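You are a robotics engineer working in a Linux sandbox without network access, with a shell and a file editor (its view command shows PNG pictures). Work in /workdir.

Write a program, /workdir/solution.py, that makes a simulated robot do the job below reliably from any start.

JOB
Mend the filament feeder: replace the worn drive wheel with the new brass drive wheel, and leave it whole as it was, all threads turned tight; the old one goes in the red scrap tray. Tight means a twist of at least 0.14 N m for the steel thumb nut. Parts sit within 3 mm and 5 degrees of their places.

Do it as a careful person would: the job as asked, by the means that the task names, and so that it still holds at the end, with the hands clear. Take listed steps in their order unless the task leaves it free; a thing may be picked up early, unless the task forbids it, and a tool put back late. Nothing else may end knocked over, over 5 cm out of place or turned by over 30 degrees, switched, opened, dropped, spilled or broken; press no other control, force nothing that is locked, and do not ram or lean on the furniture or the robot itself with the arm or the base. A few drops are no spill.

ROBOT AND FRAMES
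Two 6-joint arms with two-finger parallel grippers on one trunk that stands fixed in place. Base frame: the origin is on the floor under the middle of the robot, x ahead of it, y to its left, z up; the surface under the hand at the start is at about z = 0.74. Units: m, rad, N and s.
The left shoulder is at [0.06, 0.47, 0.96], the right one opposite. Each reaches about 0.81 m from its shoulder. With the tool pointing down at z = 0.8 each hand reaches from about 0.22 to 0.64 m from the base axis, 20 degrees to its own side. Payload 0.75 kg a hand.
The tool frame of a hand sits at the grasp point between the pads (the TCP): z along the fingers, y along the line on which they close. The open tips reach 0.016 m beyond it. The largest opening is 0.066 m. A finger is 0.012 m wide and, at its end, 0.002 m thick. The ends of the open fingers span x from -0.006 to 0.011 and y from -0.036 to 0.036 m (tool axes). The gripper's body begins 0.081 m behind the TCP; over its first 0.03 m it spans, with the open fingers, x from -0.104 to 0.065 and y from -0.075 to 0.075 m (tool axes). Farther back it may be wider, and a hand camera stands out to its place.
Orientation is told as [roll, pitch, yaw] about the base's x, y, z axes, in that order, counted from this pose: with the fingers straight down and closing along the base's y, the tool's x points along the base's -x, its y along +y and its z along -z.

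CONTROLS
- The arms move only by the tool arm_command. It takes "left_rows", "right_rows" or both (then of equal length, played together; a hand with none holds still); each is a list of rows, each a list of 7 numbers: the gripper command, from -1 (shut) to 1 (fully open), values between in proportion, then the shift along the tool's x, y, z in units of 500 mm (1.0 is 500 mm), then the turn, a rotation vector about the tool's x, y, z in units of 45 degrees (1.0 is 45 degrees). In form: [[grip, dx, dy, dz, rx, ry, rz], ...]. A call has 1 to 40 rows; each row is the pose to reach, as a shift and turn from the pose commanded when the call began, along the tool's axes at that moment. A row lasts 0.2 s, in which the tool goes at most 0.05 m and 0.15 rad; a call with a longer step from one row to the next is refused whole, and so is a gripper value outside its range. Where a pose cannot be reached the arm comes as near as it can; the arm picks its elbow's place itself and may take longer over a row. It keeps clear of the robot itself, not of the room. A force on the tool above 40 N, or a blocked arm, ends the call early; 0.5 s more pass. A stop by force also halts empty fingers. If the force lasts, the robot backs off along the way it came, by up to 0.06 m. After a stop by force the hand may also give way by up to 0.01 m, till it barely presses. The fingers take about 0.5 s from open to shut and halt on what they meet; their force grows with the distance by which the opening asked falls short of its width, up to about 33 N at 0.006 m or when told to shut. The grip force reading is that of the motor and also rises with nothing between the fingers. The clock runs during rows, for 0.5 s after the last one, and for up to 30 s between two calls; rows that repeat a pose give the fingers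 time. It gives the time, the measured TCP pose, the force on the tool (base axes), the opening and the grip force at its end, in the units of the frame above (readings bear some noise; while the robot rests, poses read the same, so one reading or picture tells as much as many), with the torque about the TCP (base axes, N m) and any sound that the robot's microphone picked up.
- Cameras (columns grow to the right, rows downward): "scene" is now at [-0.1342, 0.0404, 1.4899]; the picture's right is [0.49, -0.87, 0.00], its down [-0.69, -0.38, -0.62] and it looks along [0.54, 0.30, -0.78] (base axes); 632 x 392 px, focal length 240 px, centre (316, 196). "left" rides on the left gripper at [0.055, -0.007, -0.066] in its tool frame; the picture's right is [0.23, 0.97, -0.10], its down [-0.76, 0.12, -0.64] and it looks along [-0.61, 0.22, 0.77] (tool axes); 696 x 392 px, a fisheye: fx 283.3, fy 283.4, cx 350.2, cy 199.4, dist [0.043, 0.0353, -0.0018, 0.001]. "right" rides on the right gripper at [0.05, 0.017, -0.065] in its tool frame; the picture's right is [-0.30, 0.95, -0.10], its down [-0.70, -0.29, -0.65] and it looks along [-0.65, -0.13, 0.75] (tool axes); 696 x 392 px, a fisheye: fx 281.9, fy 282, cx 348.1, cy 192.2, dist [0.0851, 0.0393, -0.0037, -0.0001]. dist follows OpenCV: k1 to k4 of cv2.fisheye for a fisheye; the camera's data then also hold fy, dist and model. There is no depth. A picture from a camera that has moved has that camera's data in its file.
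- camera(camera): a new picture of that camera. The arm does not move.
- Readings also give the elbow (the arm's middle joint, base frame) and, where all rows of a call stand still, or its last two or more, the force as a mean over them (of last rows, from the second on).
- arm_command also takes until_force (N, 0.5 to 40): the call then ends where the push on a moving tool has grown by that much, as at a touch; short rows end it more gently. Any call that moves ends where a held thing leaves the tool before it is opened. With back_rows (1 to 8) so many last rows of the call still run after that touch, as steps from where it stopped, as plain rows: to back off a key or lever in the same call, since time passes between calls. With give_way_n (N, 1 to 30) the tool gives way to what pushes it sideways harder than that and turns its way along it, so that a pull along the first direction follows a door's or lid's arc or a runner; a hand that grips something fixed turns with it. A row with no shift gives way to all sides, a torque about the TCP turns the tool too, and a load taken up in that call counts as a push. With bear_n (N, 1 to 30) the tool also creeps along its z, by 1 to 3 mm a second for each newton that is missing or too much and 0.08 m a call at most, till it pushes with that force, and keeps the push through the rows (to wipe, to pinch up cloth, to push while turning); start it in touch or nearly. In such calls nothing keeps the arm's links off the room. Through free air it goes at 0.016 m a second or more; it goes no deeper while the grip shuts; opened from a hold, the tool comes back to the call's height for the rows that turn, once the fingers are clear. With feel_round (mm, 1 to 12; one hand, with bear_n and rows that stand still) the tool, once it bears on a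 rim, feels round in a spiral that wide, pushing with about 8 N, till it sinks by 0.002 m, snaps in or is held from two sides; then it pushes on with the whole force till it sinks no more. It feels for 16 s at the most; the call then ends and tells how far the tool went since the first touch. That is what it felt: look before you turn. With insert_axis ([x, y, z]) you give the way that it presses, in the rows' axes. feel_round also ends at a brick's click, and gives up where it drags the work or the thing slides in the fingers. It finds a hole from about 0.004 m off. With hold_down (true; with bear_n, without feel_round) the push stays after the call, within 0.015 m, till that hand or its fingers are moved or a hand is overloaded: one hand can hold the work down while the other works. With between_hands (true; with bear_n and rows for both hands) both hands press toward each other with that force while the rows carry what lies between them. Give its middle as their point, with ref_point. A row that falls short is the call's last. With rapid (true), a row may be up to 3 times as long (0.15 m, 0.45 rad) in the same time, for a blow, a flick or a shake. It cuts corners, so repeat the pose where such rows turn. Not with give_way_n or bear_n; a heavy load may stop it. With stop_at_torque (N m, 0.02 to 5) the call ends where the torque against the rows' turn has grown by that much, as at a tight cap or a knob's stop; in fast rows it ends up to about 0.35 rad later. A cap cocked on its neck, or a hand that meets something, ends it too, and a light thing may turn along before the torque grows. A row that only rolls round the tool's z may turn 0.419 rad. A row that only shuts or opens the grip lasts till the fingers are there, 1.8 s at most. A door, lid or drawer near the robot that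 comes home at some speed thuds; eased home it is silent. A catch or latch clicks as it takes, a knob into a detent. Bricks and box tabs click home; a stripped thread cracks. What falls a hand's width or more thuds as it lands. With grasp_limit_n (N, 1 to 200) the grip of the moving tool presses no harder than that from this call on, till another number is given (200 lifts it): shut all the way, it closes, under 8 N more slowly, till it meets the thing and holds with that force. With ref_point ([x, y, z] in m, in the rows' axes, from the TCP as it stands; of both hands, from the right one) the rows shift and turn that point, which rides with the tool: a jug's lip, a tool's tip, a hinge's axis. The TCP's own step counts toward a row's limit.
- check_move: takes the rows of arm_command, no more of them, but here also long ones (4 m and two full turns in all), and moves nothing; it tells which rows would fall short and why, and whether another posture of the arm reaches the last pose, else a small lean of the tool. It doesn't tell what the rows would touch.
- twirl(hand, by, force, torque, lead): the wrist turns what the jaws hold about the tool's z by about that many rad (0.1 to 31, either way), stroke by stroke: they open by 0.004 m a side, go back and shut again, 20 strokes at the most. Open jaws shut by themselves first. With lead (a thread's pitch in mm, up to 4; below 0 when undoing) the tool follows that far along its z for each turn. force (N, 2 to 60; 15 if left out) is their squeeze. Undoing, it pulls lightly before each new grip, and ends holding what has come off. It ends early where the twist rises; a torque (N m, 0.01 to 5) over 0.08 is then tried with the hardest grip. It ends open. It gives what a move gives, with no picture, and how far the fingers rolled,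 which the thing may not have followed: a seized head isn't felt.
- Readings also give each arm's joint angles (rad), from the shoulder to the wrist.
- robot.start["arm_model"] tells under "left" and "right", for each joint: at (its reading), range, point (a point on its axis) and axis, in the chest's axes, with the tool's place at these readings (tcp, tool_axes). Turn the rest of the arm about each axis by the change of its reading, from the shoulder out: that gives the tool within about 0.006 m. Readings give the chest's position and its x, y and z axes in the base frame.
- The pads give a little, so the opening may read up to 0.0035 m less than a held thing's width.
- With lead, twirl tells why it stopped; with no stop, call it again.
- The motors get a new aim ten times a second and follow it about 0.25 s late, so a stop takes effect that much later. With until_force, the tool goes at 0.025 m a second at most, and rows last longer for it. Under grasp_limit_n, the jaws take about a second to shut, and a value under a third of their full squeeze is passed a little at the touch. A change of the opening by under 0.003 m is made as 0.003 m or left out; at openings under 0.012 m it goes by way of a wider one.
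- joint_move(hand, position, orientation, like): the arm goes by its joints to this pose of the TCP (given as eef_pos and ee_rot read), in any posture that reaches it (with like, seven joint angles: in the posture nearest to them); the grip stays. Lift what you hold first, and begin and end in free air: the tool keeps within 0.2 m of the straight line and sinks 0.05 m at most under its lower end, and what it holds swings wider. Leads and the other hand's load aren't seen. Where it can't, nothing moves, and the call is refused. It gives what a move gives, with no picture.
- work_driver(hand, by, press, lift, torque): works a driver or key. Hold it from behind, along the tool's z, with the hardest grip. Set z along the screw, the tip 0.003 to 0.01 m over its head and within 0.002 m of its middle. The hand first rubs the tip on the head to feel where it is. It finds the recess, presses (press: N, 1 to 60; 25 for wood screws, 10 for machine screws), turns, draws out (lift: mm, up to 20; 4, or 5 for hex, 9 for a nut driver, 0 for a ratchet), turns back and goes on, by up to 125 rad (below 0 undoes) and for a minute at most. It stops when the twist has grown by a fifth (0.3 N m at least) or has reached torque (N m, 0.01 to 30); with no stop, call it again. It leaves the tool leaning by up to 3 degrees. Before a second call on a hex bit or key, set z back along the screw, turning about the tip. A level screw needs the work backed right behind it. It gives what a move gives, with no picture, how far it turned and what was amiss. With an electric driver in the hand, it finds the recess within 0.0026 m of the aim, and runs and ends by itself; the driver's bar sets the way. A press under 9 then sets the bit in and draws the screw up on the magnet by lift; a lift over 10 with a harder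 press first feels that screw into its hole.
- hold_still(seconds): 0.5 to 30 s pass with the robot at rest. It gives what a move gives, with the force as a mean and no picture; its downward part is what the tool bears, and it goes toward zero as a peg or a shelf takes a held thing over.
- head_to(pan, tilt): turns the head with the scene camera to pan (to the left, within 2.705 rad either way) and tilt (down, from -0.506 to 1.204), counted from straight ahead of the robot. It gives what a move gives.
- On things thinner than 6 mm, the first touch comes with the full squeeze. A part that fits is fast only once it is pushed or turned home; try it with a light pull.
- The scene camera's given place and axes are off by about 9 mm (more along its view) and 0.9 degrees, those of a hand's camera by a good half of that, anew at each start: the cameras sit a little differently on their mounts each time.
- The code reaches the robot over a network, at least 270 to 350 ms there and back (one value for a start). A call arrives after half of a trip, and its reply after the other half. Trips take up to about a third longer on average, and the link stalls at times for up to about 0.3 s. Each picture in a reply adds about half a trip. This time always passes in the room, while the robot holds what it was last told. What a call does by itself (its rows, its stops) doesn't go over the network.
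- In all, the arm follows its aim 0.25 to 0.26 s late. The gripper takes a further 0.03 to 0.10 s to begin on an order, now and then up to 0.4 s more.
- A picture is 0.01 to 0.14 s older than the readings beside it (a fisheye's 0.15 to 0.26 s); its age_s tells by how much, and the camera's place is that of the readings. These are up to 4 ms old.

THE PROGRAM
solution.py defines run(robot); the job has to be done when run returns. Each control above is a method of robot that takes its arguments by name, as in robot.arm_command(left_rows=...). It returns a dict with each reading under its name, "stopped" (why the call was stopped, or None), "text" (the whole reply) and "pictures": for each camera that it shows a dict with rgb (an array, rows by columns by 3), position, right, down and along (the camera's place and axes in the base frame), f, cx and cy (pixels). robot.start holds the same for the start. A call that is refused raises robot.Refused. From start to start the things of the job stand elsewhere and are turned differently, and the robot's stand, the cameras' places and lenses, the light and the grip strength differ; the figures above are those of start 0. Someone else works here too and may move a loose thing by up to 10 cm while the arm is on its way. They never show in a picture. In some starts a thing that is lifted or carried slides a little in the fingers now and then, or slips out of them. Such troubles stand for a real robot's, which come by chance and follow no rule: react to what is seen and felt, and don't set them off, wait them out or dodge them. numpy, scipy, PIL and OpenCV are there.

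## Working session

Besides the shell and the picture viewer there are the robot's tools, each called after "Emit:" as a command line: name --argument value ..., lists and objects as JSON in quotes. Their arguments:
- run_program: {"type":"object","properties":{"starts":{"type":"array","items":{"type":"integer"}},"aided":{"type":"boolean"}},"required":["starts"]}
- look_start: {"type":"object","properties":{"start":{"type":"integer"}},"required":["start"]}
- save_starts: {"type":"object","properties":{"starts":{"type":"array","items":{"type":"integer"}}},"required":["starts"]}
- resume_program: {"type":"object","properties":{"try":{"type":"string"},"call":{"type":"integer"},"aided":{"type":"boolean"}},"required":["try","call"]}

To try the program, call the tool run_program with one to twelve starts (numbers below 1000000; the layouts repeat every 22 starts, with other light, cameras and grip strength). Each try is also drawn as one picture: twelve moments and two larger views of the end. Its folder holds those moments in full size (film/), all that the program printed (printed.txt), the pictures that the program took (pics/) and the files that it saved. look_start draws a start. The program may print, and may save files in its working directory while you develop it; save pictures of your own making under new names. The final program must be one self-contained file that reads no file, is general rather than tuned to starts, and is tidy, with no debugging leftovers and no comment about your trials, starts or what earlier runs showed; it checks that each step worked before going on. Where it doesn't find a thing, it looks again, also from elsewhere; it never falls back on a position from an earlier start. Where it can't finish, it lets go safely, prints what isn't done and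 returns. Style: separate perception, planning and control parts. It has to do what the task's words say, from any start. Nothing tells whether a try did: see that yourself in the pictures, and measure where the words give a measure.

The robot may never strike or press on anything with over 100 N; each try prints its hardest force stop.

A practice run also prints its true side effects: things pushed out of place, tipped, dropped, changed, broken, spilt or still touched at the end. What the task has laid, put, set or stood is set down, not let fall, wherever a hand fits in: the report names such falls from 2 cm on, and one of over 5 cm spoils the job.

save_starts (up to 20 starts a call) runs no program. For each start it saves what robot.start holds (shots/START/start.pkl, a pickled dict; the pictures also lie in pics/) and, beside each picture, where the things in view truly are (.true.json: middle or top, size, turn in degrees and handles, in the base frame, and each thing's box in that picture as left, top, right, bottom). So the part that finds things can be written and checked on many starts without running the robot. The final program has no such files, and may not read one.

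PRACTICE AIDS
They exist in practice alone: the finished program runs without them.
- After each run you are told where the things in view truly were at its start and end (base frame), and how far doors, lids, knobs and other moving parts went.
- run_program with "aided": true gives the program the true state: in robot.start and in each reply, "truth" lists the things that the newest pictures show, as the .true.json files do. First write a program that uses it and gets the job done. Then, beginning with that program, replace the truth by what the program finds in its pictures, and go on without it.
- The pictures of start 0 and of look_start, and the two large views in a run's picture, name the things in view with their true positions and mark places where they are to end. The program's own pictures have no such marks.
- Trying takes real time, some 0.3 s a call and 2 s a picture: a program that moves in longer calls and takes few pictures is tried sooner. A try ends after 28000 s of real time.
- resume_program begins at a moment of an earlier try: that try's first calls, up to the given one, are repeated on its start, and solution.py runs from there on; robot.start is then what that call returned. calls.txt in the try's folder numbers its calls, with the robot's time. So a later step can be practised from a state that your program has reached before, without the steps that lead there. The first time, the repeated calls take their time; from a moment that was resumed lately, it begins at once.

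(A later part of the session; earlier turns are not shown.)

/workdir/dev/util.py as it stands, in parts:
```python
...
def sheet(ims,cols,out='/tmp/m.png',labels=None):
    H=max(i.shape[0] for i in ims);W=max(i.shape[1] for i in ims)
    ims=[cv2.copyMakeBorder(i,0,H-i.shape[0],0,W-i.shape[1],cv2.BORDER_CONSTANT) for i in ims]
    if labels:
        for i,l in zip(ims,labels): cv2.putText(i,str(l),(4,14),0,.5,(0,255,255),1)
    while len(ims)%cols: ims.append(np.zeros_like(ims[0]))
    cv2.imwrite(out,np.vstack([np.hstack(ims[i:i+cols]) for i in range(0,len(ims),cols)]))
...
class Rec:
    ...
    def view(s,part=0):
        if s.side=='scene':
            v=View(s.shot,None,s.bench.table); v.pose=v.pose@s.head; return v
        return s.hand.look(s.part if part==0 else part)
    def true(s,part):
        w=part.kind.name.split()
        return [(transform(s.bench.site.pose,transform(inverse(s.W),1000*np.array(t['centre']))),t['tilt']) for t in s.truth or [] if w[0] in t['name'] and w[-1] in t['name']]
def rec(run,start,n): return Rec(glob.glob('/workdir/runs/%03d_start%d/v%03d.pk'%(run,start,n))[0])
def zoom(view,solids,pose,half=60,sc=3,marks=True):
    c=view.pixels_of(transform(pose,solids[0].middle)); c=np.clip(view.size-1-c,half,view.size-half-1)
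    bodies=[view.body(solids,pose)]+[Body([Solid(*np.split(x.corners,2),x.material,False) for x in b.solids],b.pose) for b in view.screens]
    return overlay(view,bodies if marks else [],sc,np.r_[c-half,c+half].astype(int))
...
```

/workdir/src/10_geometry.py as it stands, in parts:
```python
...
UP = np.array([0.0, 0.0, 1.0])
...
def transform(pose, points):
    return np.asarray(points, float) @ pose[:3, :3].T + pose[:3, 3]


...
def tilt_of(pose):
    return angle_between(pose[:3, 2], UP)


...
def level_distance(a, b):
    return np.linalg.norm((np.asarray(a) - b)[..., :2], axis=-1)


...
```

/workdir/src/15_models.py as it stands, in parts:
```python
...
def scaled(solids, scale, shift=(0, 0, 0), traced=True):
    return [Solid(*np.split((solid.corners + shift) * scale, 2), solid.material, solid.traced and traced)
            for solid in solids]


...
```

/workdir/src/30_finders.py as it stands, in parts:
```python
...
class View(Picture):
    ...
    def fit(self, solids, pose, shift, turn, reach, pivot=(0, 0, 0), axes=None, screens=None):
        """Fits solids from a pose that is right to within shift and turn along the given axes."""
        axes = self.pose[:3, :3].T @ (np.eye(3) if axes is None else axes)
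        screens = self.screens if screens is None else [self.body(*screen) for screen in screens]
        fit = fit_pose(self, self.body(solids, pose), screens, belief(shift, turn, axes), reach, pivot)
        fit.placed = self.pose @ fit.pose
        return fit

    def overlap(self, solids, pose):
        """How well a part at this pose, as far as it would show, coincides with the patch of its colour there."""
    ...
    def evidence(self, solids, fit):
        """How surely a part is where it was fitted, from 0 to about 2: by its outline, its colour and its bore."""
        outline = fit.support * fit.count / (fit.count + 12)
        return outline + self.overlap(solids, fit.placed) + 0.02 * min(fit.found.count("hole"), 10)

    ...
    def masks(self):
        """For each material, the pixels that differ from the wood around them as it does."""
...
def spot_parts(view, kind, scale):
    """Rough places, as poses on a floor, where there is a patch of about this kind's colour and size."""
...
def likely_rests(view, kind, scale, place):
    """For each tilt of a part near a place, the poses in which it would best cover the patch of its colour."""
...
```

```bash
cd /workdir && cat src/15_models.py src/30_finders.py
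```

```text
# ======================================================================================
# Models of the feeder, its parts and the hand. The feeder and its parts share one scale,
# which is measured; a part's origin is the middle of its underside.
# ======================================================================================

USUAL_SCALE, USUAL_TABLE = 0.97, 740.0
STUD, PIN_TOP = 48.0, 110.0
FINGERTIP, WIDEST = 16.0, 66.0


def bore(*faces, at=(0, 0)):
    """The dark mouths of a hole in faces at the given heights."""
    return [cylinder(2.7, (z - 0.05, z + 0.05), "hole", at) for z in faces]


def tube(near, far):
    angles = np.arange(8) * np.pi / 4
    rings = [np.c_[10 + 2 * np.cos(angles), np.full(8, y), 59 - 2 * np.sin(angles)] for y in sorted((near, far))]
    return Solid(*rings, "white")


def scaled(solids, scale, shift=(0, 0, 0), traced=True):
    return [Solid(*np.split((solid.corners + shift) * scale, 2), solid.material, solid.traced and traced)
            for solid in solids]


class Kind:
    """A kind of part, known by the colour of its first solid.

    While it stands upright, the jaws take it at its waist and no lower than its hem. They may close
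    on any of its widths. On a level floor it comes to rest at one of its tilts.
    """

    def __init__(self, name, solids, widths, waist, hem=1.0, tilts=(0.0,)):
        self.name, self.solids, self.widths, self.waist, self.hem, self.tilts = name, solids, widths, waist, hem, tilts
        self.material, self.is_round = solids[0].material, len(tilts) > 1
        self.corners = np.vstack([solid.corners for solid in solids if solid.material != "hole"])
        self.height, self.radius = self.corners[:, 2].max(), np.hypot(*self.corners[:, :2].T).max()

    def resting(self, tilt, scale):
        """Its pose on the floor over the origin, with its top tilted toward x."""
        axes = rotation((0, tilt, 0))
        return pose_of(-scale * np.array([axes[0, 2] * self.height / 2, 0, (self.corners @ axes[2]).min()]), axes)

    def spins_freely(self, tilt):
        return self.is_round and abs(np.sin(tilt)) < 0.1


def drive_wheel(name, material):
    solids = [cylinder(9.0, (1, 9.5), material), cylinder((8.0, 9.0), (0, 1), material),
              cylinder(6.8, (9.5, 21.8), material), cylinder((6.8, 6.2), (21.8, 22.6), material), *bore(0, 22.6)]
    return Kind(name, solids, (14.0, 18.0), 16.0, 11.0, (0.0, 1.72, np.pi))


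NEW_WHEEL = drive_wheel("brass drive wheel", "brass")
WORN_WHEEL = drive_wheel("worn drive wheel", "worn")
GEAR = Kind("white gear", [cylinder(17.8, (1.5, 8.8), "white"), cylinder((16.3, 17.8), (0, 1.5), "white"),
                           cylinder(6.5, (8.8, 16.6), "white"), *bore(0, 16.6)],
            (34.5,), 5.2, tilts=(0.0, np.pi / 2, 2.55, np.pi))
NUT = Kind("thumb nut", [cylinder((10.35, 9.9), (13.6, 14.4), "steel"), cylinder(10.35, (4.5, 13.6), "knurl"),
                         cylinder(6.0, (0, 4.5), "knurl"), *bore(0, 14.4)],
           (21.0,), 8.0, tilts=(0.0, 0.82, np.pi / 2, np.pi))
KNOB = Kind("red hand wheel", [cylinder(13.45, (0, 12.4), "red"), cylinder(14.2, (1.3, 8.7), "red"),
                               cylinder((13.45, 12.6), (12.4, 13.6), "red"), *bore(0)],
            (27.5,), 6.0, tilts=(0.0, np.pi / 2, np.pi))
COVER_OUTLINE = [(59, -11), (59, 11), (25, 25), (-25, 25), (-59, 11), (-59, -11), (-25, -25), (25, -25)]
COVER = Kind("cover", [prism(COVER_OUTLINE, 0, 8, "yellow")] + [bore(8, at=(u, 0))[0] for u in (-STUD, 0, STUD)],
             (50.0,), 4.7, 0.5)

FRAME = [box((-80, 80), (-42, 42), (0, 5), "dark"), box((-59.6, 59.6), (-31.8, 31.8), (46, 54), "blue"),
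         box((-44, -1), (-21, 21), (5, 46), "motor", False), cylinder(2.5, (54, PIN_TOP), "pin", traced=False),
         cylinder(5.5, (54, 85), "pin", (-23, 0), False), box((10, 38), (-14, 14), (54, 66), "idler", False)]
for side in (-1, 1):
    FRAME += [cylinder(4.0, (54, 93), "post", (side * STUD, 0)), tube(side * 32, side * 50),
              cylinder(2.5, (93, PIN_TOP), "pin", (side * STUD, 0), False),
              box((5, 15), sorted((side * 16, side * 32)), (54, 63), "blue")]


class Tray:
    FLOOR, RIM = 4.0, 28.0

    def __init__(self, pose, size):
        self.pose, self.size = pose, size
        x, y = size / 2
        self.solids = [box(sorted((side * x, side * (x - 4))), (-y, y), (0, self.RIM), "red") for side in (1, -1)]
        self.solids += [box((-x, x), sorted((side * y, side * (y - 4))), (0, self.RIM), "red") for side in (1, -1)]
        self.solids += [box((-x, x), (-y, y), (0, self.FLOOR), "tray")]

    def holds(self, point):
        return bool((np.abs(transform(inverse(self.pose), point)[:2]) < self.size / 2 - 5).all())


def leaflet_solids(right, left):
    def ring(front, back, z):
        return np.array([(front, right, z), (back, right, z), (back, left, z), (front, left, z)])

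    return [Solid(ring(-8, 220, 0), ring(120, 160, 295), "paper", False)]


def finger_solids(gap):
    def ring(side, left, right, inner, outer, z):
        corners = np.array([(left, inner, z), (right, inner, z), (right, outer, z), (left, outer, z)])
        return ((corners + (0, gap / 2, 0)) * (1, side, 1))[::side]

    solids = []
    for side in (1, -1):
        solids += [Solid(ring(side, -12.2, 14.1, 2.84, 14.84, -14), ring(side, -1.9, 8.0, 0, 1.6, FINGERTIP), "finger"),
                   Solid(ring(side, -32, 28, 3, 33, -52), ring(side, -12.7, 14.6, 2.5, 15.8, -13), "finger", False)]
    return solids


def block_points(low, high, step):
    """Points on a tapering block whose ends are given as (x from, x to, y from, y to, z)."""
    points, layers = [], int(np.ceil(abs(high[4] - low[4]) / step))
    for layer, (x0, x1, y0, y1, z) in enumerate(np.linspace(low, high, layers + 1)):
        xs, ys = (np.linspace(a, b, int(np.ceil((b - a) / step)) + 1) for a, b in ((x0, x1), (y0, y1)))
        points += [(x, y, z) for x in xs for y in ys if layer in (0, layers) or x in (x0, x1) or y in (y0, y1)]
    return np.array(points)


FINGER_POINTS = np.vstack([block_points((-3, 9, 0, 2, FINGERTIP), (-13, 15, 2, 15, -14), 5),
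                           block_points((-13, 15, 2, 15, -14), (-28, 28, 3, 27, -52), 8)])
BODY_POINTS = np.vstack([block_points((-24, 24, -75, 75, -62), (-24, 24, -75, 75, -95), 10),
                         block_points((-106, -40, -24, 24, -81), (-106, -40, -24, 24, -135), 12),
                         block_points((-35, 35, -35, 35, -95), (-55, 55, -55, 55, -230), 35)])
TRUNK = ([box((-300, 178), (-650, 650), (0, 885), "trunk")], np.eye(4))
CAMERA_POINTS = block_points((-12, 18, -13, 13, 7), (-12, 18, -13, 13, -18), 8)


def hand_points(gap, camera):
    finger = FINGER_POINTS + (0, gap / 2, 0)
    return np.vstack([finger, finger * (1, -1, 1), BODY_POINTS, CAMERA_POINTS + camera])


# ======================================================================================
# Perception: finding things by their colours.
# ======================================================================================

class Grid:
    """Square cells on the table around a point."""

    def __init__(self, middle, half, cell):
        xs, ys = (np.arange(-h, h + 0.1, cell) + m for m, h in zip(middle, np.broadcast_to(half, 2)))
        self.cell, self.places = cell, np.stack(np.meshgrid(xs, ys, indexing="ij"), -1)

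    def points(self, z):
        return np.concatenate([self.places, np.full(self.places.shape[:2] + (1,), z)], -1)

    def holds(self, points):
        return ((points[..., :2] >= self.places[0, 0]) & (points[..., :2] <= self.places[-1, -1])).all(-1)


WORK_AREA = Grid((520, 50), (300, 650), 4.0)


def patches(mask, closing=3):
    """The connected patches of a mask, each as its cells (row, column), the largest first."""
    disc = cv2.getStructuringElement(cv2.MORPH_ELLIPSE, (closing, closing))
    count, labels, stats, _ = cv2.connectedComponentsWithStats(
        cv2.morphologyEx(mask.astype(np.uint8), cv2.MORPH_CLOSE, disc))
    order = 1 + np.argsort(-stats[1:, cv2.CC_STAT_AREA])[:40]
    return [np.argwhere(labels == label) for label in order if stats[label, cv2.CC_STAT_AREA] >= 6]


def floors_for(material):
    """The floors against which a part of a material stands out."""
    alike = {"brass": "yellow", "worn": "dark", "red": "tray"}.get(material)
    return [floor for floor in ("table", "tray", "dark", "blue", "yellow") if floor != alike]


class View(Picture):
    """A picture with the pose that it was taken from, over a table of known height.

    Screens are the known things, as pairs of solids and pose, that may hide the table.
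    """

    COARSE = 4

    def __init__(self, shot, pose, table, screens=()):
        super().__init__(shot)
        self.pose, self.table = self.told_pose if pose is None else pose, table
        self.screens = [self.body(*screen) for screen in screens]

    def body(self, solids, pose):
        return Body(solids, inverse(self.pose) @ pose)

    def pixels_of(self, points):
        return self.project(transform(inverse(self.pose), points))

    def ground(self, pixels, height=0.0):
        """Where the rays of pixels come down to a height above the table."""
        rays, eye = self.rays(pixels) @ self.pose[:3, :3].T, self.pose[:3, 3]
        return eye + rays * (self.table + height - eye[2]) / np.minimum(rays[..., 2:], -1e-3)

    def sample(self, mask, points):
        pixels = self.pixels_of(points)
        column, row = np.moveaxis(np.clip(np.round(pixels).astype(int), 0, self.size - 1), -1, 0)
        return mask[row, column] & ((pixels >= 0) & (pixels <= self.size - 1)).all(-1)

    def fit(self, solids, pose, shift, turn, reach, pivot=(0, 0, 0), axes=None, screens=None):
        """Fits solids from a pose that is right to within shift and turn along the given axes."""
        axes = self.pose[:3, :3].T @ (np.eye(3) if axes is None else axes)
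        screens = self.screens if screens is None else [self.body(*screen) for screen in screens]
        fit = fit_pose(self, self.body(solids, pose), screens, belief(shift, turn, axes), reach, pivot)
        fit.placed = self.pose @ fit.pose
        return fit

    def overlap(self, solids, pose):
        """How well a part at this pose, as far as it would show, coincides with the patch of its colour there."""
        material = solids[0].material
        corners = self.pixels_of(transform(pose, np.vstack([solid.corners for solid in solids])))
        rim = 0.3 * np.ptp(corners, axis=0).min()
        pixels = np.stack(np.meshgrid(*np.linspace(corners.min(0) - rim, corners.max(0) + rim, 32).T), -1)
        pixels = pixels[self.shows(pixels)]
        ranges, materials = first_hits([self.body(solids, pose)], self.rays(pixels))
        shown = (materials != "hole") & (ranges < first_hits(self.screens, self.rays(pixels))[0])
        cells = tuple(np.round(pixels).astype(int).T[::-1])
        coloured = self.masks[material][cells]
        beside = (materials == "") & np.isin(self.backdrop[0][cells], floors_for(material))
        return (shown & coloured).sum() / max((shown | beside & coloured).sum(), 30)

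    def evidence(self, solids, fit):
        """How surely a part is where it was fitted, from 0 to about 2: by its outline, its colour and its bore."""
        outline = fit.support * fit.count / (fit.count + 12)
        return outline + self.overlap(solids, fit.placed) + 0.02 * min(fit.found.count("hole"), 10)

    @cached_property
    def backdrop(self):
        """For each pixel, the material of the known thing that it looks at, and how high over the table."""
        pixels = np.stack(np.meshgrid(*[np.arange(1.5, n + 2, self.COARSE) for n in self.size]), -1)
        rays = self.rays(pixels)
        ranges, materials = (hits.reshape(rays.shape[:2]) for hits in first_hits(self.screens, rays.reshape(-1, 3)))
        heights = np.where(materials == "", 0.0, self.pose[2, 3] + ranges * (rays @ self.pose[2, :3]) - self.table)
        materials[(materials == "") & self.shows(pixels, 0) & WORK_AREA.holds(self.ground(pixels))] = "table"
        cells = np.ix_(*[np.arange(n) // self.COARSE for n in self.size[::-1]])
        return materials[cells], heights[cells]

    @cached_property
    def unscreened(self):
        return self.backdrop[0] == "table"

    @cached_property
    def masks(self):
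        """For each material, the pixels that differ from the wood around them as it does."""
        r, g, b = np.moveaxis(np.log(cv2.GaussianBlur(self.rgb, (0, 0), 0.7) + 12.0), -1, 0)
        shades = np.stack([r - g, (r + g) / 2 - b, (r + g + b) / 3], -1)
        coarse, usable = (image[2::self.COARSE, 2::self.COARSE] for image in (shades, self.unscreened))
        usable = usable & (coarse[..., 2] > 4.1) & (coarse[..., 0] < 0.6) & (coarse[..., 1] < 1.0)
        wood = typical = np.median(coarse[usable], 0) if usable.any() else np.zeros(3, np.float32)
        for _ in range(3):
            weight = (usable & (np.abs(coarse - wood) < (0.1, 0.1, 0.6)).all(-1)).astype(np.float32)
            wood = ((cv2.GaussianBlur(coarse * weight[..., None], (0, 0), 9) + 0.002 * typical)
                    / (cv2.GaussianBlur(weight, (0, 0), 9) + 0.002)[..., None])
        red, warm, light = np.moveaxis(shades - cv2.resize(wood, tuple(self.size.tolist())), -1, 0)
        pale = (warm < -0.11) & (warm > -0.75) & (light > -0.8) & (red < 0.3)
        dull = (light < -0.45) & (np.abs(warm + 0.25) < 0.45) & (red < 0.55)
        base = self.backdrop[0] == "dark"
        if base.any():
            pale &= ~base | (light > np.median(light[base]) + 0.25)
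        return {"red": red > 0.55, "yellow": (warm > 0.5) & (red < 0.55), "blue": warm < -0.75,
                "brass": (warm > 0.24) & (red < 0.55), "steel": pale, "white": pale,
                "worn": dull | pale & (light < 0), "paper": pale & (light > 0),
                "wood": (np.abs(red) < 0.1) & (np.abs(warm) < 0.14) & (light > -0.5)}


def find_feeder(view, scale):
    """A rough pose of the whole feeder, right but for half a turn, or None."""
    def marks(material, z, *places):
        quarter = np.array([(u, v, z) for u, v in places], float)
        return material, scale * np.vstack([quarter * (a, b, 1) for a in (1, -1) for b in (1, -1)])

    signs = [marks("red", 114, (6, 6)), marks("yellow", 101, (20, 17), (28, 4), (32, 15)),
             marks("blue", 52, (20, 29), (50, 27), (57, 18))]
    counters = [marks("yellow", 101, (15, 38), (52, 28), (70, 0)), marks("red", 114, (20, 20))]
    seeds = np.argwhere(view.masks["red"])[:, ::-1]
    seeds = view.ground(seeds[::len(seeds) // 1500 + 1], 114 * scale) - 114 * scale * UP
    seeds, headings, scores = seeds[WORK_AREA.holds(seeds)], np.arange(0, np.pi, np.pi / 36), []
    if not len(seeds):
        return None
    for heading in headings:
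        shares = [view.sample(view.masks[material], seeds[:, None] + points @ rotation(heading * UP).T).mean(1)
                  for material, points in signs + counters]
        scores.append(sum(shares[:len(signs)]) - sum(shares[len(signs):]))
    if np.max(scores) < 1.7:
        return None
    turns, places = np.nonzero(scores > np.max(scores) - 0.12)
    heading = np.angle(-np.exp(2j * headings[turns]).sum()) / 2 - np.pi / 2
    return pose_of(seeds[places].mean(0), rotation(heading * UP))


def rectangle_of(places, z):
    """The smallest rectangle round some places: its pose, long side first, and its size."""
    corners = cv2.boxPoints(cv2.minAreaRect(places.astype(np.float32)))
    sides = sorted(np.diff(corners[:3], axis=0), key=np.linalg.norm, reverse=True)
    return pose_of([*corners.mean(0), z], rotation(heading_of(sides[0]) * UP)), np.linalg.norm(sides, axis=1)


def find_tray(view):
    """The scrap tray, if all of it is in view: what is red both at the table and at its rim."""
    red = view.masks["red"]
    footprint = view.sample(red, WORK_AREA.points(view.table + 3)) & view.sample(red, WORK_AREA.points(view.table + 20))
    for cells in patches(footprint, 5)[:1]:
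        pose, size = rectangle_of(WORK_AREA.places[tuple(cells.T)], view.table)
        if 80 < size[0] < 150 and 55 < size[1] < 115 and len(cells) * WORK_AREA.cell ** 2 > 0.8 * size.prod():
            return Tray(pose, size)
    return None


def is_red_around(view, point):
    """Whether a point lies well inside the tray, as far as the fingers leave it in sight."""
    ring = point + 20 * np.array([direction(heading) for heading in HEADINGS])
    shown = view.sample(view.backdrop[0] != "finger", ring)
    log('  red', shown.sum(), view.sample(view.masks["red"], ring)[shown].sum())  #dev
    return view.sample(view.masks["red"], ring)[shown].sum() > max(0.6 * shown.sum(), 4)


def find_leaflet(view):
    """The space that the leaflet takes up behind its front edge, as solids and pose, or None."""
    paper = view.sample(view.masks["paper"], WORK_AREA.points(view.table))
    for cells in patches(paper, 7)[:3]:
        places = WORK_AREA.places[tuple(cells.T)]
        front = places[np.unique(cells[:, 1], return_index=True)[1]]
        lines = []
        for heading in np.arange(-0.7, 0.7, 0.01):
            depths = front @ direction(heading)[:2]
            votes = np.exp(-0.5 * ((depths[:, None] - depths) / 3.0) ** 2).sum(1)
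            lines.append((votes.max(), heading, depths[votes.argmax()]))
        votes, heading, depth = max(lines)
        if votes * WORK_AREA.cell > 80:
            pose = pose_of(depth * direction(heading) + view.table * UP, rotation(heading * UP))
            behind, along = ((places - pose[:2, 3]) @ pose[:2, :2]).T
            return leaflet_solids(along[behind < 70].min(), along[behind < 70].max()), pose
    return None


def spot_parts(view, kind, scale):
    """Rough places, as poses on a floor, where there is a patch of about this kind's colour and size."""
    materials, heights = view.backdrop
    on_floor = np.isin(materials, floors_for(kind.material))
    places = []
    for cells in patches(view.masks[kind.material] & on_floor, 3 if view.bend is None else 7):
        floors = heights[tuple(cells.T)][on_floor[tuple(cells.T)]]
        for floor in {floors.min().round(), floors.max().round()}:
            pixel, height = cells.mean(0)[::-1], floor + scale * kind.height / 2
            corner, right, down = view.ground(pixel + [(0, 0), (1, 0), (0, 1)], height)
            sight = unit(corner - view.pose[:3, 3])
            shadow = kind.widths[0] * (np.pi * kind.radius / 2 + kind.height * np.hypot(*sight[:2]) / -sight[2])
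            if 0.3 < len(cells) * np.linalg.norm(np.cross(right - corner, down - corner)) / (scale ** 2 * shadow) < 2.6:
                pose = rectangle_of(view.ground(cells[:, ::-1], height)[:, :2], view.table + floor)[0]
                places.append(pose_of(np.r_[corner[:2], view.table + floor]) if kind.is_round else pose)
    return places


def likely_rests(view, kind, scale, place):
    """For each tilt of a part near a place, the poses in which it would best cover the patch of its colour."""
    solids, height = scaled(kind.solids, scale), place[2, 3] - view.table + scale * kind.height / 2
    ball = transform(place, scale * (kind.height / 2 * UP + 1.5 * kind.radius * np.vstack([np.eye(3), -np.eye(3)])))
    half = int(np.ptp(view.pixels_of(ball), axis=0).max() / 2) + 3
    middle = np.round(view.pixels_of(ball).mean(0))
    votes = np.where(view.masks[kind.material], 1.0, -1.0) * np.isin(view.backdrop[0], floors_for(kind.material))
    votes = cv2.warpAffine(votes.astype(np.float32), np.c_[np.eye(2), 2 * half - middle], (4 * half + 1,) * 2)
    rests = []
    for tilt in kind.tilts:
        options = []
        for heading in HEADINGS if 0 < tilt < np.pi else [0.0]:
            pose = place @ pose_of(axes=rotation(heading * UP)) @ kind.resting(tilt, scale)
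            shape = np.zeros((2 * half + 1,) * 2, np.float32)
            for solid in solids:
                pixels = view.pixels_of(transform(pose, solid.corners)) - middle + half
                cv2.fillConvexPoly(shape, cv2.convexHull(np.round(16 * pixels).astype(np.int32)), 1.0, shift=4)
            _, cover, _, corner = cv2.minMaxLoc(cv2.matchTemplate(votes, shape, cv2.TM_CCORR))
            ends = view.ground([middle, middle + corner - half], height)
            options.append((cover, shifted(pose, ends[1] - ends[0])))
        first = int(np.argmax([cover for cover, _ in options]))
        opposite = np.roll(np.arange(len(options)), -first)[len(options) // 4 + 1:3 * len(options) // 4]
        rests += [options[first][1]] + [options[i][1] for i in sorted(opposite, key=lambda i: options[i][0])[-1:]]
    return rests


def find_part(view, kind, scale, places, expected=None):
    """The pose of a part in a close view, at rest at one of the places or about as expected, or None."""
    solids, middle, best = scaled(kind.solids, scale), scale * kind.height / 2 * UP, (1.3, None)
    guesses = [rest for place in places for rest in likely_rests(view, kind, scale, place)]
    for guess in guesses + ([] if expected is None else [expected]):
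        spin = 0.003 if kind.spins_freely(tilt_of(guess)) else 0.3
        fit = view.fit(solids, guess, (10, 10, 0.5), (0.003, 0.003, spin), 16 if guess is expected else 8, middle)
        score = view.evidence(solids, fit) + 0.12 * (guess is expected)
        cand(kind, guess, fit, score, guess is expected)  #dev
        if score > best[0]:
            best = (score, fit.placed)
    cand(kind)  #dev
    return best[1]


def free_room(view):
    """For each cell of the work area, how far it is from anything but bare table."""
    bare = view.sample(view.masks["wood"] & view.unscreened, WORK_AREA.points(view.table))
    bare = np.pad(cv2.medianBlur(bare.astype(np.uint8), 3), 1)
    return cv2.distanceTransform(bare, cv2.DIST_L2, 5)[1:-1, 1:-1] * WORK_AREA.cell
```

View /tmp/m.png

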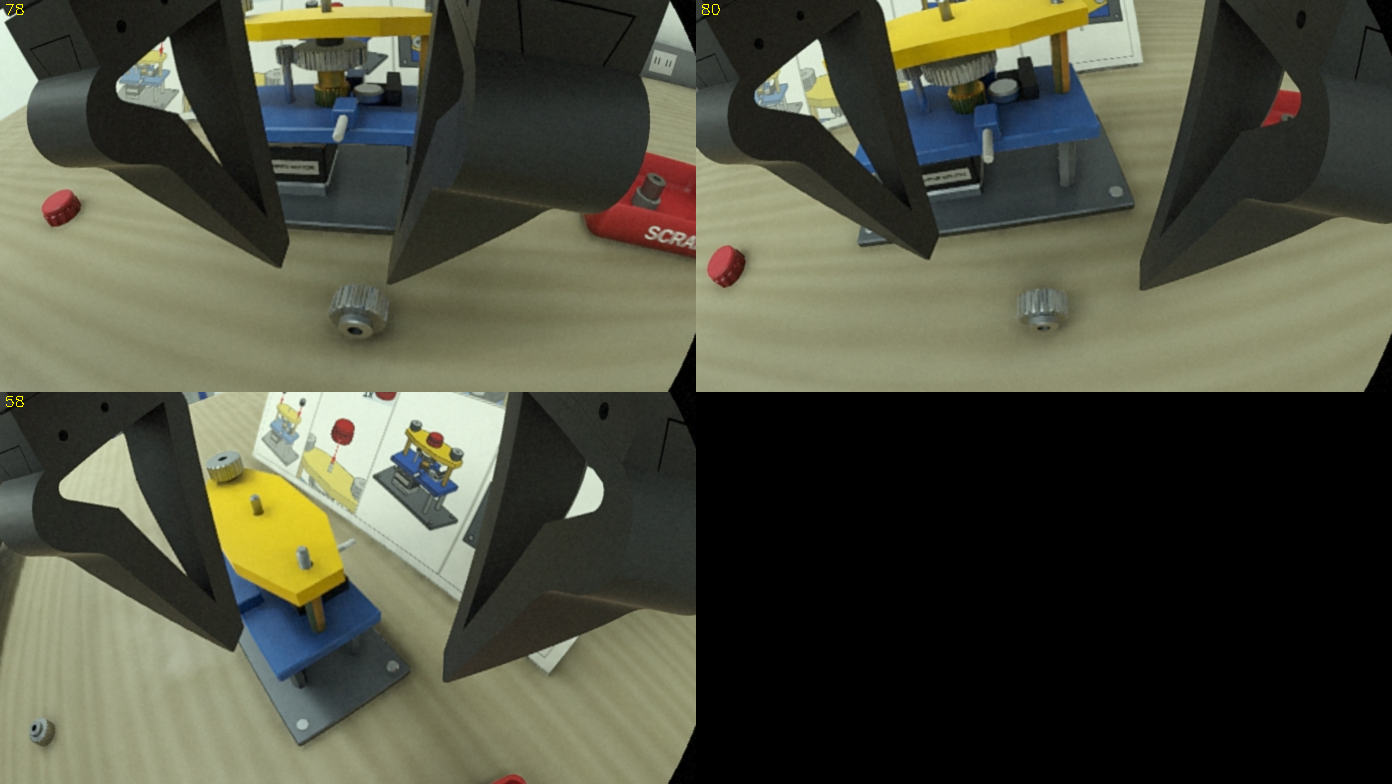

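```bash
cd /workdir && cat dev/all.py dev/util.py | cut -c1-220; cat src/20_vision.py
```

```text
import glob as _g
for _f in sorted(_g.glob('/workdir/src/[0-9]*.py'))+['/workdir/dev/util.py']: exec(compile(open(_f).read(),_f,'exec'))
import json,pickle,glob,sys,os
from scipy.optimize import least_squares
np.set_printoptions(suppress=True,linewidth=200,precision=2)
def loadshot(f):
    d=json.load(open(f.replace('.png','.json'))); d['rgb']=cv2.imread(f)[:,:,::-1].copy(); return d
def readpose(r,h): return pose_of(1000*np.array(r[h+'_eef_pos']),Rotation.from_euler('xyz',r[h+'_ee_rot']).as_matrix()@np.diag([-1.,1,-1]))
def overlay(pic,bodies,sc=3,crop=None,gamma=0.8,flip=True):
    im=np.clip(pic.rgb,0,255)[:,:,::-1]; im=(255*(im/255)**gamma).astype(np.uint8)
    im=cv2.resize(im,None,fx=sc,fy=sc,interpolation=cv2.INTER_CUBIC)
    for b in bodies:
        if not any(s.traced for s in b.solids): continue
        o=Outline(pic,b,[x for x in bodies if x is not b],3.0)
        if not len(o): continue
        o.search(4); f,w=o.matches(np.zeros(len(o)),1.5)
        for p,ok in zip(o.pixels,(np.abs(f)<1.2)&(w>.1)):
            cv2.circle(im,tuple(int(round(v*16)) for v in (p+.5)*sc-.5),16,(0,255,0) if ok else (255,0,255),-1,cv2.LINE_AA,4)
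    if flip: im=im[::-1,::-1]
    if crop is not None: im=im[int(crop[1]*sc):int(crop[3]*sc),int(crop[0]*sc):int(crop[2]*sc)]
    return np.ascontiguousarray(im)
def sheet(ims,cols,out='/tmp/m.png',labels=None):
    H=max(i.shape[0] for i in ims);W=max(i.shape[1] for i in ims)
    ims=[cv2.copyMakeBorder(i,0,H-i.shape[0],0,W-i.shape[1],cv2.BORDER_CONSTANT) for i in ims]
    if labels:
        for i,l in zip(ims,labels): cv2.putText(i,str(l),(4,14),0,.5,(0,255,255),1)
    while len(ims)%cols: ims.append(np.zeros_like(ims[0]))
    cv2.imwrite(out,np.vstack([np.hstack(ims[i:i+cols]) for i in range(0,len(ims),cols)]))
def src_points(solids,source):
    out=np.zeros((len(source),3))
    for k in np.unique(source[:,0]).astype(int):
        m=source[:,0]==k; c=solids[k].corners; a=c[source[m,1].astype(int)]; b=c[source[m,2].astype(int)]
        out[m]=a+source[m,3:4]*(b-a)
    return out
def loadviews(f):
    out=[]
    with open(f,'rb') as h:
        while True:
            try: d=pickle.load(h)
            except Exception: break
            d['shot']['rgb']=cv2.imdecode(np.frombuffer(d['shot']['rgb'],np.uint8),1); out.append(d)
    return out
def at(S,u,z): return [Solid(*np.split(s.corners+(u,0,z),2),s.material,s.traced) for s in S]
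def full(): return FRAME+at(COVER.solids[:1],0,93)+at(KNOB.solids,0,102)+[cylinder(17.3,(76,86),'white',traced=False),cylinder(9,(54,93),'worn',traced=False)]+at(NUT.solids,48,101.3)+at(NUT.solids,-48,101.3)
TR={int(k):v for k,v in json.load(open('/workdir/dev/truth.json')).items()}
def sno(f): return int(f.split('_start')[1].split('/')[0])
CALLS=[0]
def log(*a):
    if VERBOSE: print(*a)
VERBOSE=True
def took(*a): pass
def looked(*a): pass
class Rec:
    """A recorded look, with the bench and the hand as they were."""
    def __init__(s,f):
        d=pickle.load(open(f,'rb')); s.__dict__.update(d); s.f=f
        s.shot['rgb']=cv2.imdecode(np.frombuffer(s.shot['rgb'],np.uint8),1)
        b=s.bench=Bench()
        for p,v in zip(b.parts,s.parts): p.place,p.pose,p.rise=v
        if s.site: b.site=Site(s.site[0]); b.site.scale=s.site[1]
        if s.tray: b.tray=Tray(*s.tray)
        if s.leaflet: b.leaflet=([Solid(*np.split(s.leaflet[0],2),'paper',False)],s.leaflet[1])
        s.part=None if s.without is None else b.parts[s.without]
        if s.side!='scene':
            h=s.hand=Hand.__new__(Hand); h.bench=b; h.side=s.side; h.held=None if s.held is None else b.parts[s.held]; h.hold=s.hold
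            h.arm=type('A',(),dict(pose=s.tool,gap=s.gap,joints=s.joints))(); h.mount=type('M',(),dict(pose=s.mount))()
            h.robot=type('R',(),dict(camera=staticmethod(lambda camera:{'pictures':{s.side:s.shot}})))()
    def view(s,part=0):
        if s.side=='scene':
            v=View(s.shot,None,s.bench.table); v.pose=v.pose@s.head; return v
        return s.hand.look(s.part if part==0 else part)
    def true(s,part):
        w=part.kind.name.split()
        return [(transform(s.bench.site.pose,transform(inverse(s.W),1000*np.array(t['centre']))),t['tilt']) for t in s.truth or [] if w[0] in t['name'] and w[-1] in t['name']]
def rec(run,start,n): return Rec(glob.glob('/workdir/runs/%03d_start%d/v%03d.pk'%(run,start,n))[0])
def zoom(view,solids,pose,half=60,sc=3,marks=True):
    c=view.pixels_of(transform(pose,solids[0].middle)); c=np.clip(view.size-1-c,half,view.size-half-1)
    bodies=[view.body(solids,pose)]+[Body([Solid(*np.split(x.corners,2),x.material,False) for x in b.solids],b.pose) for b in view.screens]
    return overlay(view,bodies if marks else [],sc,np.r_[c-half,c+half].astype(int))
def traced(*a): pass
def trace(run,start):
    out=[]
    with open('/workdir/runs/%03d_start%d/trace.pks'%(run,start),'rb') as h:
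        while True:
            try: out.append(pickle.load(h))
            except Exception: return out
def xy(series,xr,yr,size=(330,240)):
    im=np.full((size[1],size[0],3),40,np.uint8)
    def P(x,y): return int((x-xr[0])/(xr[1]-xr[0])*size[0]),int((yr[1]-y)/(yr[1]-yr[0])*size[1])
    for g in range(-100,101,10):
        cv2.line(im,P(g,yr[0]),P(g,yr[1]),(70,70,70) if g else (130,130,130)); cv2.line(im,P(xr[0],g),P(xr[1],g),(70,70,70) if g else (130,130,130))
    for (x,y),c in zip(series,[(0,0,255),(0,255,0),(255,160,0),(255,255,255)]):
        for i in range(len(x)):
            cv2.circle(im,P(x[i],y[i]),2,c,-1)
            if i: cv2.line(im,P(x[i-1],y[i-1]),P(x[i],y[i]),c)
    return im
def cand(*a): pass
def offline_job(start,bench=None):
    st=pickle.load(open('/workdir/shots/%d/start.pkl'%start,'rb'))
    job=Job(type('R',(),dict(start=st))())
    if bench:
        job.bench=bench
        for h in job.hands: h.bench=bench
    job.fitter=Fitter(job.hands[0]); return job


# ======================================================================================
# Perception: fitting solid models to the edges of a picture.
# ======================================================================================

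class Picture:
    """One picture with its lens."""

    def __init__(self, shot):
        self.rgb = cv2.GaussianBlur(np.asarray(shot["rgb"], np.float32), (0, 0), 0.6)
        self.focal = np.array([shot["f"], shot.get("fy", shot["f"])])
        self.centre = np.array([shot["cx"], shot["cy"]])
        self.bend = np.array(shot["dist"], float) if shot.get("model") == "fisheye" else None
        axes = Rotation.from_matrix(np.array([shot["right"], shot["down"], shot["along"]]).T).as_matrix()
        self.told_pose = pose_of(1000 * np.array(shot["position"], float), axes)
        self.size = np.array(self.rgb.shape[1::-1])

    def _bent(self, angle):
        if self.bend is None:
            return np.tan(np.minimum(angle, 1.5))
        k, a2 = self.bend, np.minimum(angle, 1.5) ** 2
        return angle * (1 + a2 * (k[0] + a2 * (k[1] + a2 * (k[2] + a2 * k[3]))))

    def project(self, points):
        side = np.hypot(points[..., 0], points[..., 1]) + 1e-9
        scale = self._bent(np.arctan2(side, points[..., 2])) / side
        return points[..., :2] * scale[..., None] * self.focal + self.centre

    def rays(self, pixels):
        flat = (np.asarray(pixels, float) - self.centre) / self.focal
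        radius = np.linalg.norm(flat, axis=-1, keepdims=True) + 1e-9
        table = np.linspace(0, 1.45, 600)
        angle = np.interp(radius, self._bent(table), table)
        return np.concatenate([flat / radius * np.sin(angle), np.cos(angle)], -1)

    def shows(self, pixels, margin=4):
        inside = ((pixels >= margin) & (pixels <= self.size - 1 - margin)).all(-1)
        return inside & (self.rays(pixels)[..., 2] > 0.45)

    def colours(self, pixels):
        pixels = np.asarray(pixels, np.float32)
        grid = pixels.reshape(len(pixels), -1, 2)
        out = cv2.remap(self.rgb, grid, None, cv2.INTER_CUBIC, borderMode=cv2.BORDER_REPLICATE)
        return np.maximum(out, 0).reshape(pixels.shape[:-1] + (3,))


def tints(rgb):
    """Measures that are high on each of the materials that colour or darkness tells apart."""
    r, g, b = np.moveaxis(np.log(rgb + 12.0), -1, 0)
    warm, dark = (r + g) / 2 - b, -(r + g + b) / 3
    return {"hole": dark, "blue": b - r, "red": r - g, "yellow": warm, "brass": warm, "dark": dark,
            "finger": -np.maximum(np.maximum(r, g), b)}


class Body:
    """Solids with their pose in the camera's frame."""

    def __init__(self, solids, pose):
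        self.solids, self.pose = solids, pose


def first_hits(bodies, rays):
    """Range and material of what each ray from the camera meets first."""
    ranges = np.full(len(rays), np.inf)
    materials = np.full(len(rays), "", dtype="U8")
    for body in bodies:
        eye, local = inverse(body.pose)[:3, 3], rays @ body.pose[:3, :3]
        for solid in body.solids:
            reach = solid.ranges(eye, local)
            nearer = reach < ranges - 1e-3
            ranges[nearer], materials[nearer] = reach[nearer], solid.material
    return ranges, materials


class Outline:
    """Points on the visible outline of a body, and the edges that the picture has across it."""

    STEP = 0.5

    def __init__(self, picture, body, others=(), spacing=4.0):
        self.picture = picture
        eye = inverse(body.pose)[:3, 3]
        starts, ends, middles, self.source = [], [], [], []
        for index, solid in enumerate(body.solids):
            if solid.traced:
                edges = solid.silhouette(eye)
                starts.append(solid.corners[edges[:, 0]])
                ends.append(solid.corners[edges[:, 1]])
                middles.append(np.tile(solid.middle, (len(edges), 1)))
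                self.source.append(np.c_[np.full(len(edges), index), edges])
        starts, ends, middles = np.vstack(starts), np.vstack(ends), np.vstack(middles)

        def pixels_of(points):
            return picture.project(transform(body.pose, points))

        lengths = np.minimum(np.linalg.norm(pixels_of(ends) - pixels_of(starts), axis=1), 600)
        total = np.r_[0, np.cumsum(lengths)]
        marks = np.arange(spacing / 2, total[-1], spacing)
        edge = np.searchsorted(total, marks) - 1
        share = ((marks - total[edge]) / lengths[edge])[:, None]
        points = starts[edge] + share * (ends - starts)[edge]
        pixels = pixels_of(points)
        along = unit(pixels_of(points + 0.05 * unit(ends - starts)[edge]) - pixels)
        normals = np.c_[along[:, 1], -along[:, 0]]
        inward = pixels_of(points + 0.05 * unit(middles[edge] - points)) - pixels
        normals *= -np.sign((normals * inward).sum(1))[:, None]

        bodies = [body, *others]
        seen = transform(body.pose, points)
        depth = np.linalg.norm(seen, axis=1)
        own = np.array([solid.material for solid in body.solids], dtype="U8")[np.vstack(self.source)[edge, 0]]
        hits = [first_hits(bodies, picture.rays(pixels + k * normals)) for k in (-2.0, 0.3, 3.0)]
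        keep = picture.shows(pixels) & (seen[:, 2] > 0) & (hits[1][0] > depth - 1.0) & (hits[2][0] > depth - 4.0)
        keep &= (hits[0][1] == own) & (hits[1][1] != own) & (hits[2][1] == hits[1][1])
        self.source = np.c_[np.vstack(self.source)[edge], share][keep]
        self.points, self.pixels, self.normals = points[keep], pixels[keep], normals[keep]
        self.inner, self.outer = own[keep], hits[2][1][keep]

    def __len__(self):
        return len(self.points)

    def search(self, reach):
        """Rates every place within reach (pixels) across the outline as the edge looked for."""
        side = int(round(2.0 / self.STEP))
        count = int(np.ceil(reach / self.STEP)) + side
        across = np.arange(-count, count + 1) * self.STEP
        along = np.c_[-self.normals[:, 1], self.normals[:, 0]]
        line = self.pixels[:, None] + across[:, None] * self.normals[:, None]
        rgb = np.mean([self.picture.colours(line + k * along[:, None]) for k in (-1.0, 0.0, 1.0)], 0)
        slope = np.linalg.norm(rgb[:, 2:] - rgb[:, :-2], axis=2)[:, side - 1:1 - side]
        before, after = tints(rgb[:, :-2 * side]), tints(rgb[:, 2 * side:])
        known, change = np.zeros(len(self), bool), np.zeros_like(slope)
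        for name in before:
            for materials, sign in ((self.inner, 1), (self.outer, -1)):
                rows = (materials == name) & ~known
                change[rows] = sign * (before[name] - after[name])[rows]
                known |= rows
        level = rgb[:, side:-side].mean(2) + 30
        rating = np.clip((slope / level + 0.25 * np.abs(before["yellow"] - after["yellow"]) - 0.045) / 0.12, 0, 1)
        rating *= np.where(known[:, None], np.clip((change - 0.08) / 0.25, 0, 1), 0.5)
        left, mid, right = slope[:, :-2], slope[:, 1:-1], slope[:, 2:]
        peak = (mid > left) & (mid >= right)
        fine = np.where(peak, (left - right) / (2 * np.minimum(left + right - 2 * mid, -1e-6)), 0)
        self.offsets = across[side + 1:-side - 1] + fine * self.STEP
        self.ratings = np.where(peak, rating[:, 1:-1], 0)
        return self

    def best_shift(self, reach):
        """The shift of the whole outline, within reach, that lays most of it on rated edges."""
        smooth = cv2.GaussianBlur(self.ratings.astype(np.float32), (13, 1), 2.5)
        steps = np.arange(-reach, reach + 0.1, 1.0)
        shifts = np.array([(x, y) for x in steps for y in steps if np.hypot(x, y) <= reach])
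        columns = np.round(shifts @ self.normals.T / self.STEP).astype(int) + smooth.shape[1] // 2
        votes = smooth[np.arange(len(self)), np.clip(columns, 0, smooth.shape[1] - 1)].sum(1)
        return shifts[np.argmax(votes * (1 - 0.2 * (shifts ** 2).sum(1) / reach ** 2))]

    def matches(self, expected, spread):
        """For each point, the edge near where it is expected, and a weight for it."""
        weights = self.ratings * np.exp(-0.5 * ((self.offsets - expected[:, None]) / spread) ** 2)
        rows, best = np.arange(len(self)), weights.argmax(1)
        return self.offsets[rows, best], weights[rows, best]


class Fit:
    """A pose fitted in the camera's frame, and its covariance. Placed is that pose in the base frame.

    Found are the materials of the outline's points that lie on edges, and the support is their share.
    """

    def __init__(self, pose, support=0.0, found=(), covariance=None):
        self.pose, self.support, self.found, self.count, self.placed = pose, support, list(found), len(found), None
        self.covariance = np.eye(6) * 1e4 if covariance is None else covariance


def belief(shift, turn, axes=None):
    """Information matrix for standard deviations of shift and turn along the given axes."""
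    axes = np.eye(3) if axes is None else axes
    matrix = np.zeros((6, 6))
    matrix[:3, :3] = axes @ np.diag(np.broadcast_to(shift, 3) ** -2.0) @ axes.T
    matrix[3:, 3:] = axes @ np.diag(np.broadcast_to(turn, 3) ** -2.0) @ axes.T
    return matrix


def fit_pose(picture, body, others, prior, reach, pivot=(0, 0, 0), spacing=4.0):
    """Moves a body so that its outline lies on the picture's edges.

    The body's pose is the first guess, right to within reach (pixels); prior is the information
    that the guess carries about the pivot (a point of the body) and the axes.
    """
    guess = body.pose
    body = Body(body.solids, guess)
    anchor = transform(guess, pivot)
    stages = [(reach, [4.0, 3.0, 2.5]), (6, [2.5, 2.0, 1.5]), (4, [1.5, 1.0, 0.8, 0.8])]
    for stage, (span, spreads) in enumerate(stages):
        outline = Outline(picture, body, others, spacing)
        if len(outline) < 8:
            return Fit(guess)
        outline.search(span + (6 if stage == 0 else 0))
        expected = np.zeros(len(outline))
        if stage == 0 and reach > 3:
            expected = outline.normals @ outline.best_shift(reach)
        for spread in spreads:
            for _ in range(2):
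                found, weights = outline.matches(expected, spread)
                seen, centre = transform(body.pose, outline.points), transform(body.pose, pivot)
                pixels = picture.project(seen)
                slope = np.stack([((picture.project(seen + 0.01 * e) - pixels) * outline.normals).sum(1) / 0.01
                                  for e in np.eye(3)], 1)
                rows = np.hstack([slope, np.cross(seen - centre, slope)])
                error = found - ((pixels - outline.pixels) * outline.normals).sum(1)
                weights = weights * spacing / (4.0 * max(spread, 1.0) ** 2)
                drift = np.r_[centre - anchor, rotation_vector(body.pose[:3, :3] @ guess[:3, :3].T)]
                information = rows.T @ (rows * weights[:, None]) + prior
                step = np.linalg.solve(information, rows.T @ (weights * error) - prior @ drift)
                body.pose = shifted(turned(body.pose, step[3:], centre), step[:3])
                expected = found - error + rows @ step
    found, weights = outline.matches(expected, 1.5)
    hit = (np.abs(found - expected) < 1.2) & (weights > 0.1)
    return Fit(body.pose, float(hit.mean()), outline.inner[hit], np.linalg.inv(information))
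```

```bash
cd /workdir && cat > /tmp/t.py <<'E'
exec(open('dev/all.py').read())
ims=[]
for n in (78,80,86,88):
    r=rec(29,4,n); v=r.view(); k=r.part.kind; sc=r.bench.scale; S=scaled(k.solids,sc)
    tp=min(r.true(r.part),key=lambda t:t[0][2])[0]
    places=sorted(spot_parts(v,k,sc),key=lambda p:level_distance(p[:3,3],tp))[:1]
    fits=[]
    for g in likely_rests(v,k,sc,places[0]):
        if abs(tilt_of(g)-1.57)<.1:
            f=v.fit(S,g,(10,10,.5),(.003,.003,.3),8,sc*k.height/2*UP); fits.append((v.evidence(S,f),f,g))
    if r.part.pose is not None:
        f=v.fit(S,r.part.pose,(10,10,.5),(.003,.003,.3),16,sc*k.height/2*UP); fits.append((v.evidence(S,f),f,r.part.pose))
    for e,f,g in fits: print(n,'e %.2f sup %.2f n %d ov %.2f holes %d'%(e,f.support,f.count,v.overlap(S,f.placed),f.found.count('hole')),transform(f.placed,7*UP),f.placed[:3,2],'true',tp)
    for e,f,g in fits[:3]: ims.append(zoom(v,S,f.placed,50,3))
    rgb=v.rgb; v.masks; v.rgb=np.dstack([v.masks['steel']*255.]*3).astype(np.float32); ims.append(zoom(v,S,f.placed,50,3,False)); v.rgb=rgb
sheet(ims,4)
E
python /tmp/t.py
```

```text
78 e 1.04 sup 0.51 n 34 ov 0.64 holes 1 [398.69 142.69 744.17] [-0.86  0.51 -0.  ] true [394.72 144.15 744.06]
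78 e 0.92 sup 0.49 n 17 ov 0.62 holes 1 [398.27 143.66 744.18] [ 0.63 -0.78 -0.  ] true [394.72 144.15 744.06]
78 e 0.62 sup 0.36 n 18 ov 0.33 holes 4 [400.56 152.34 745.11] [ 0.98  0.08 -0.17] true [394.72 144.15 744.06]
80 e 0.79 sup 0.37 n 19 ov 0.57 holes 0 [403.67 143.92 744.14] [-0.67 -0.74 -0.  ] true [394.72 144.15 744.06]
80 e 1.16 sup 0.63 n 19 ov 0.73 holes 2 [397.15 144.   744.14] [ 0.9  -0.43 -0.  ] true [394.72 144.15 744.06]
80 e 0.43 sup 0.27 n 10 ov 0.26 holes 2 [399.92 153.59 745.09] [ 0.98  0.04 -0.17] true [394.72 144.15 744.06]
86 e 1.00 sup 0.53 n 36 ov 0.56 holes 2 [396.39 143.   744.12] [-0.89  0.45  0.  ] true [394.72 144.15 744.06]
86 e 0.80 sup 0.44 n 17 ov 0.52 holes 1 [400.38 141.87 744.1 ] [ 0.83 -0.56  0.  ] true [394.72 144.15 744.06]
86 e 1.54 sup 0.90 n 38 ov 0.67 holes 9 [395.22 143.7  744.14] [ 1.   -0.02  0.  ] true [394.72 144.15 744.06]
88 e 1.39 sup 0.76 n 39 ov 0.80 holes 0 [383.85  97.14 744.16] [-0.5  -0.86 -0.  ] true [383.45  97.21 744.06]
88 e 1.08 sup 0.56 n 18 ov 0.74 holes 0 [384.1   96.45 744.14] [ 0.23  0.97 -0.  ] true [383.45  97.21 744.06]
88 e 1.39 sup 0.76 n 39 ov 0.81 holes 0 [383.85  97.14 744.16] [-0.51 -0.86 -0.  ] true [383.45  97.21 744.06]
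```

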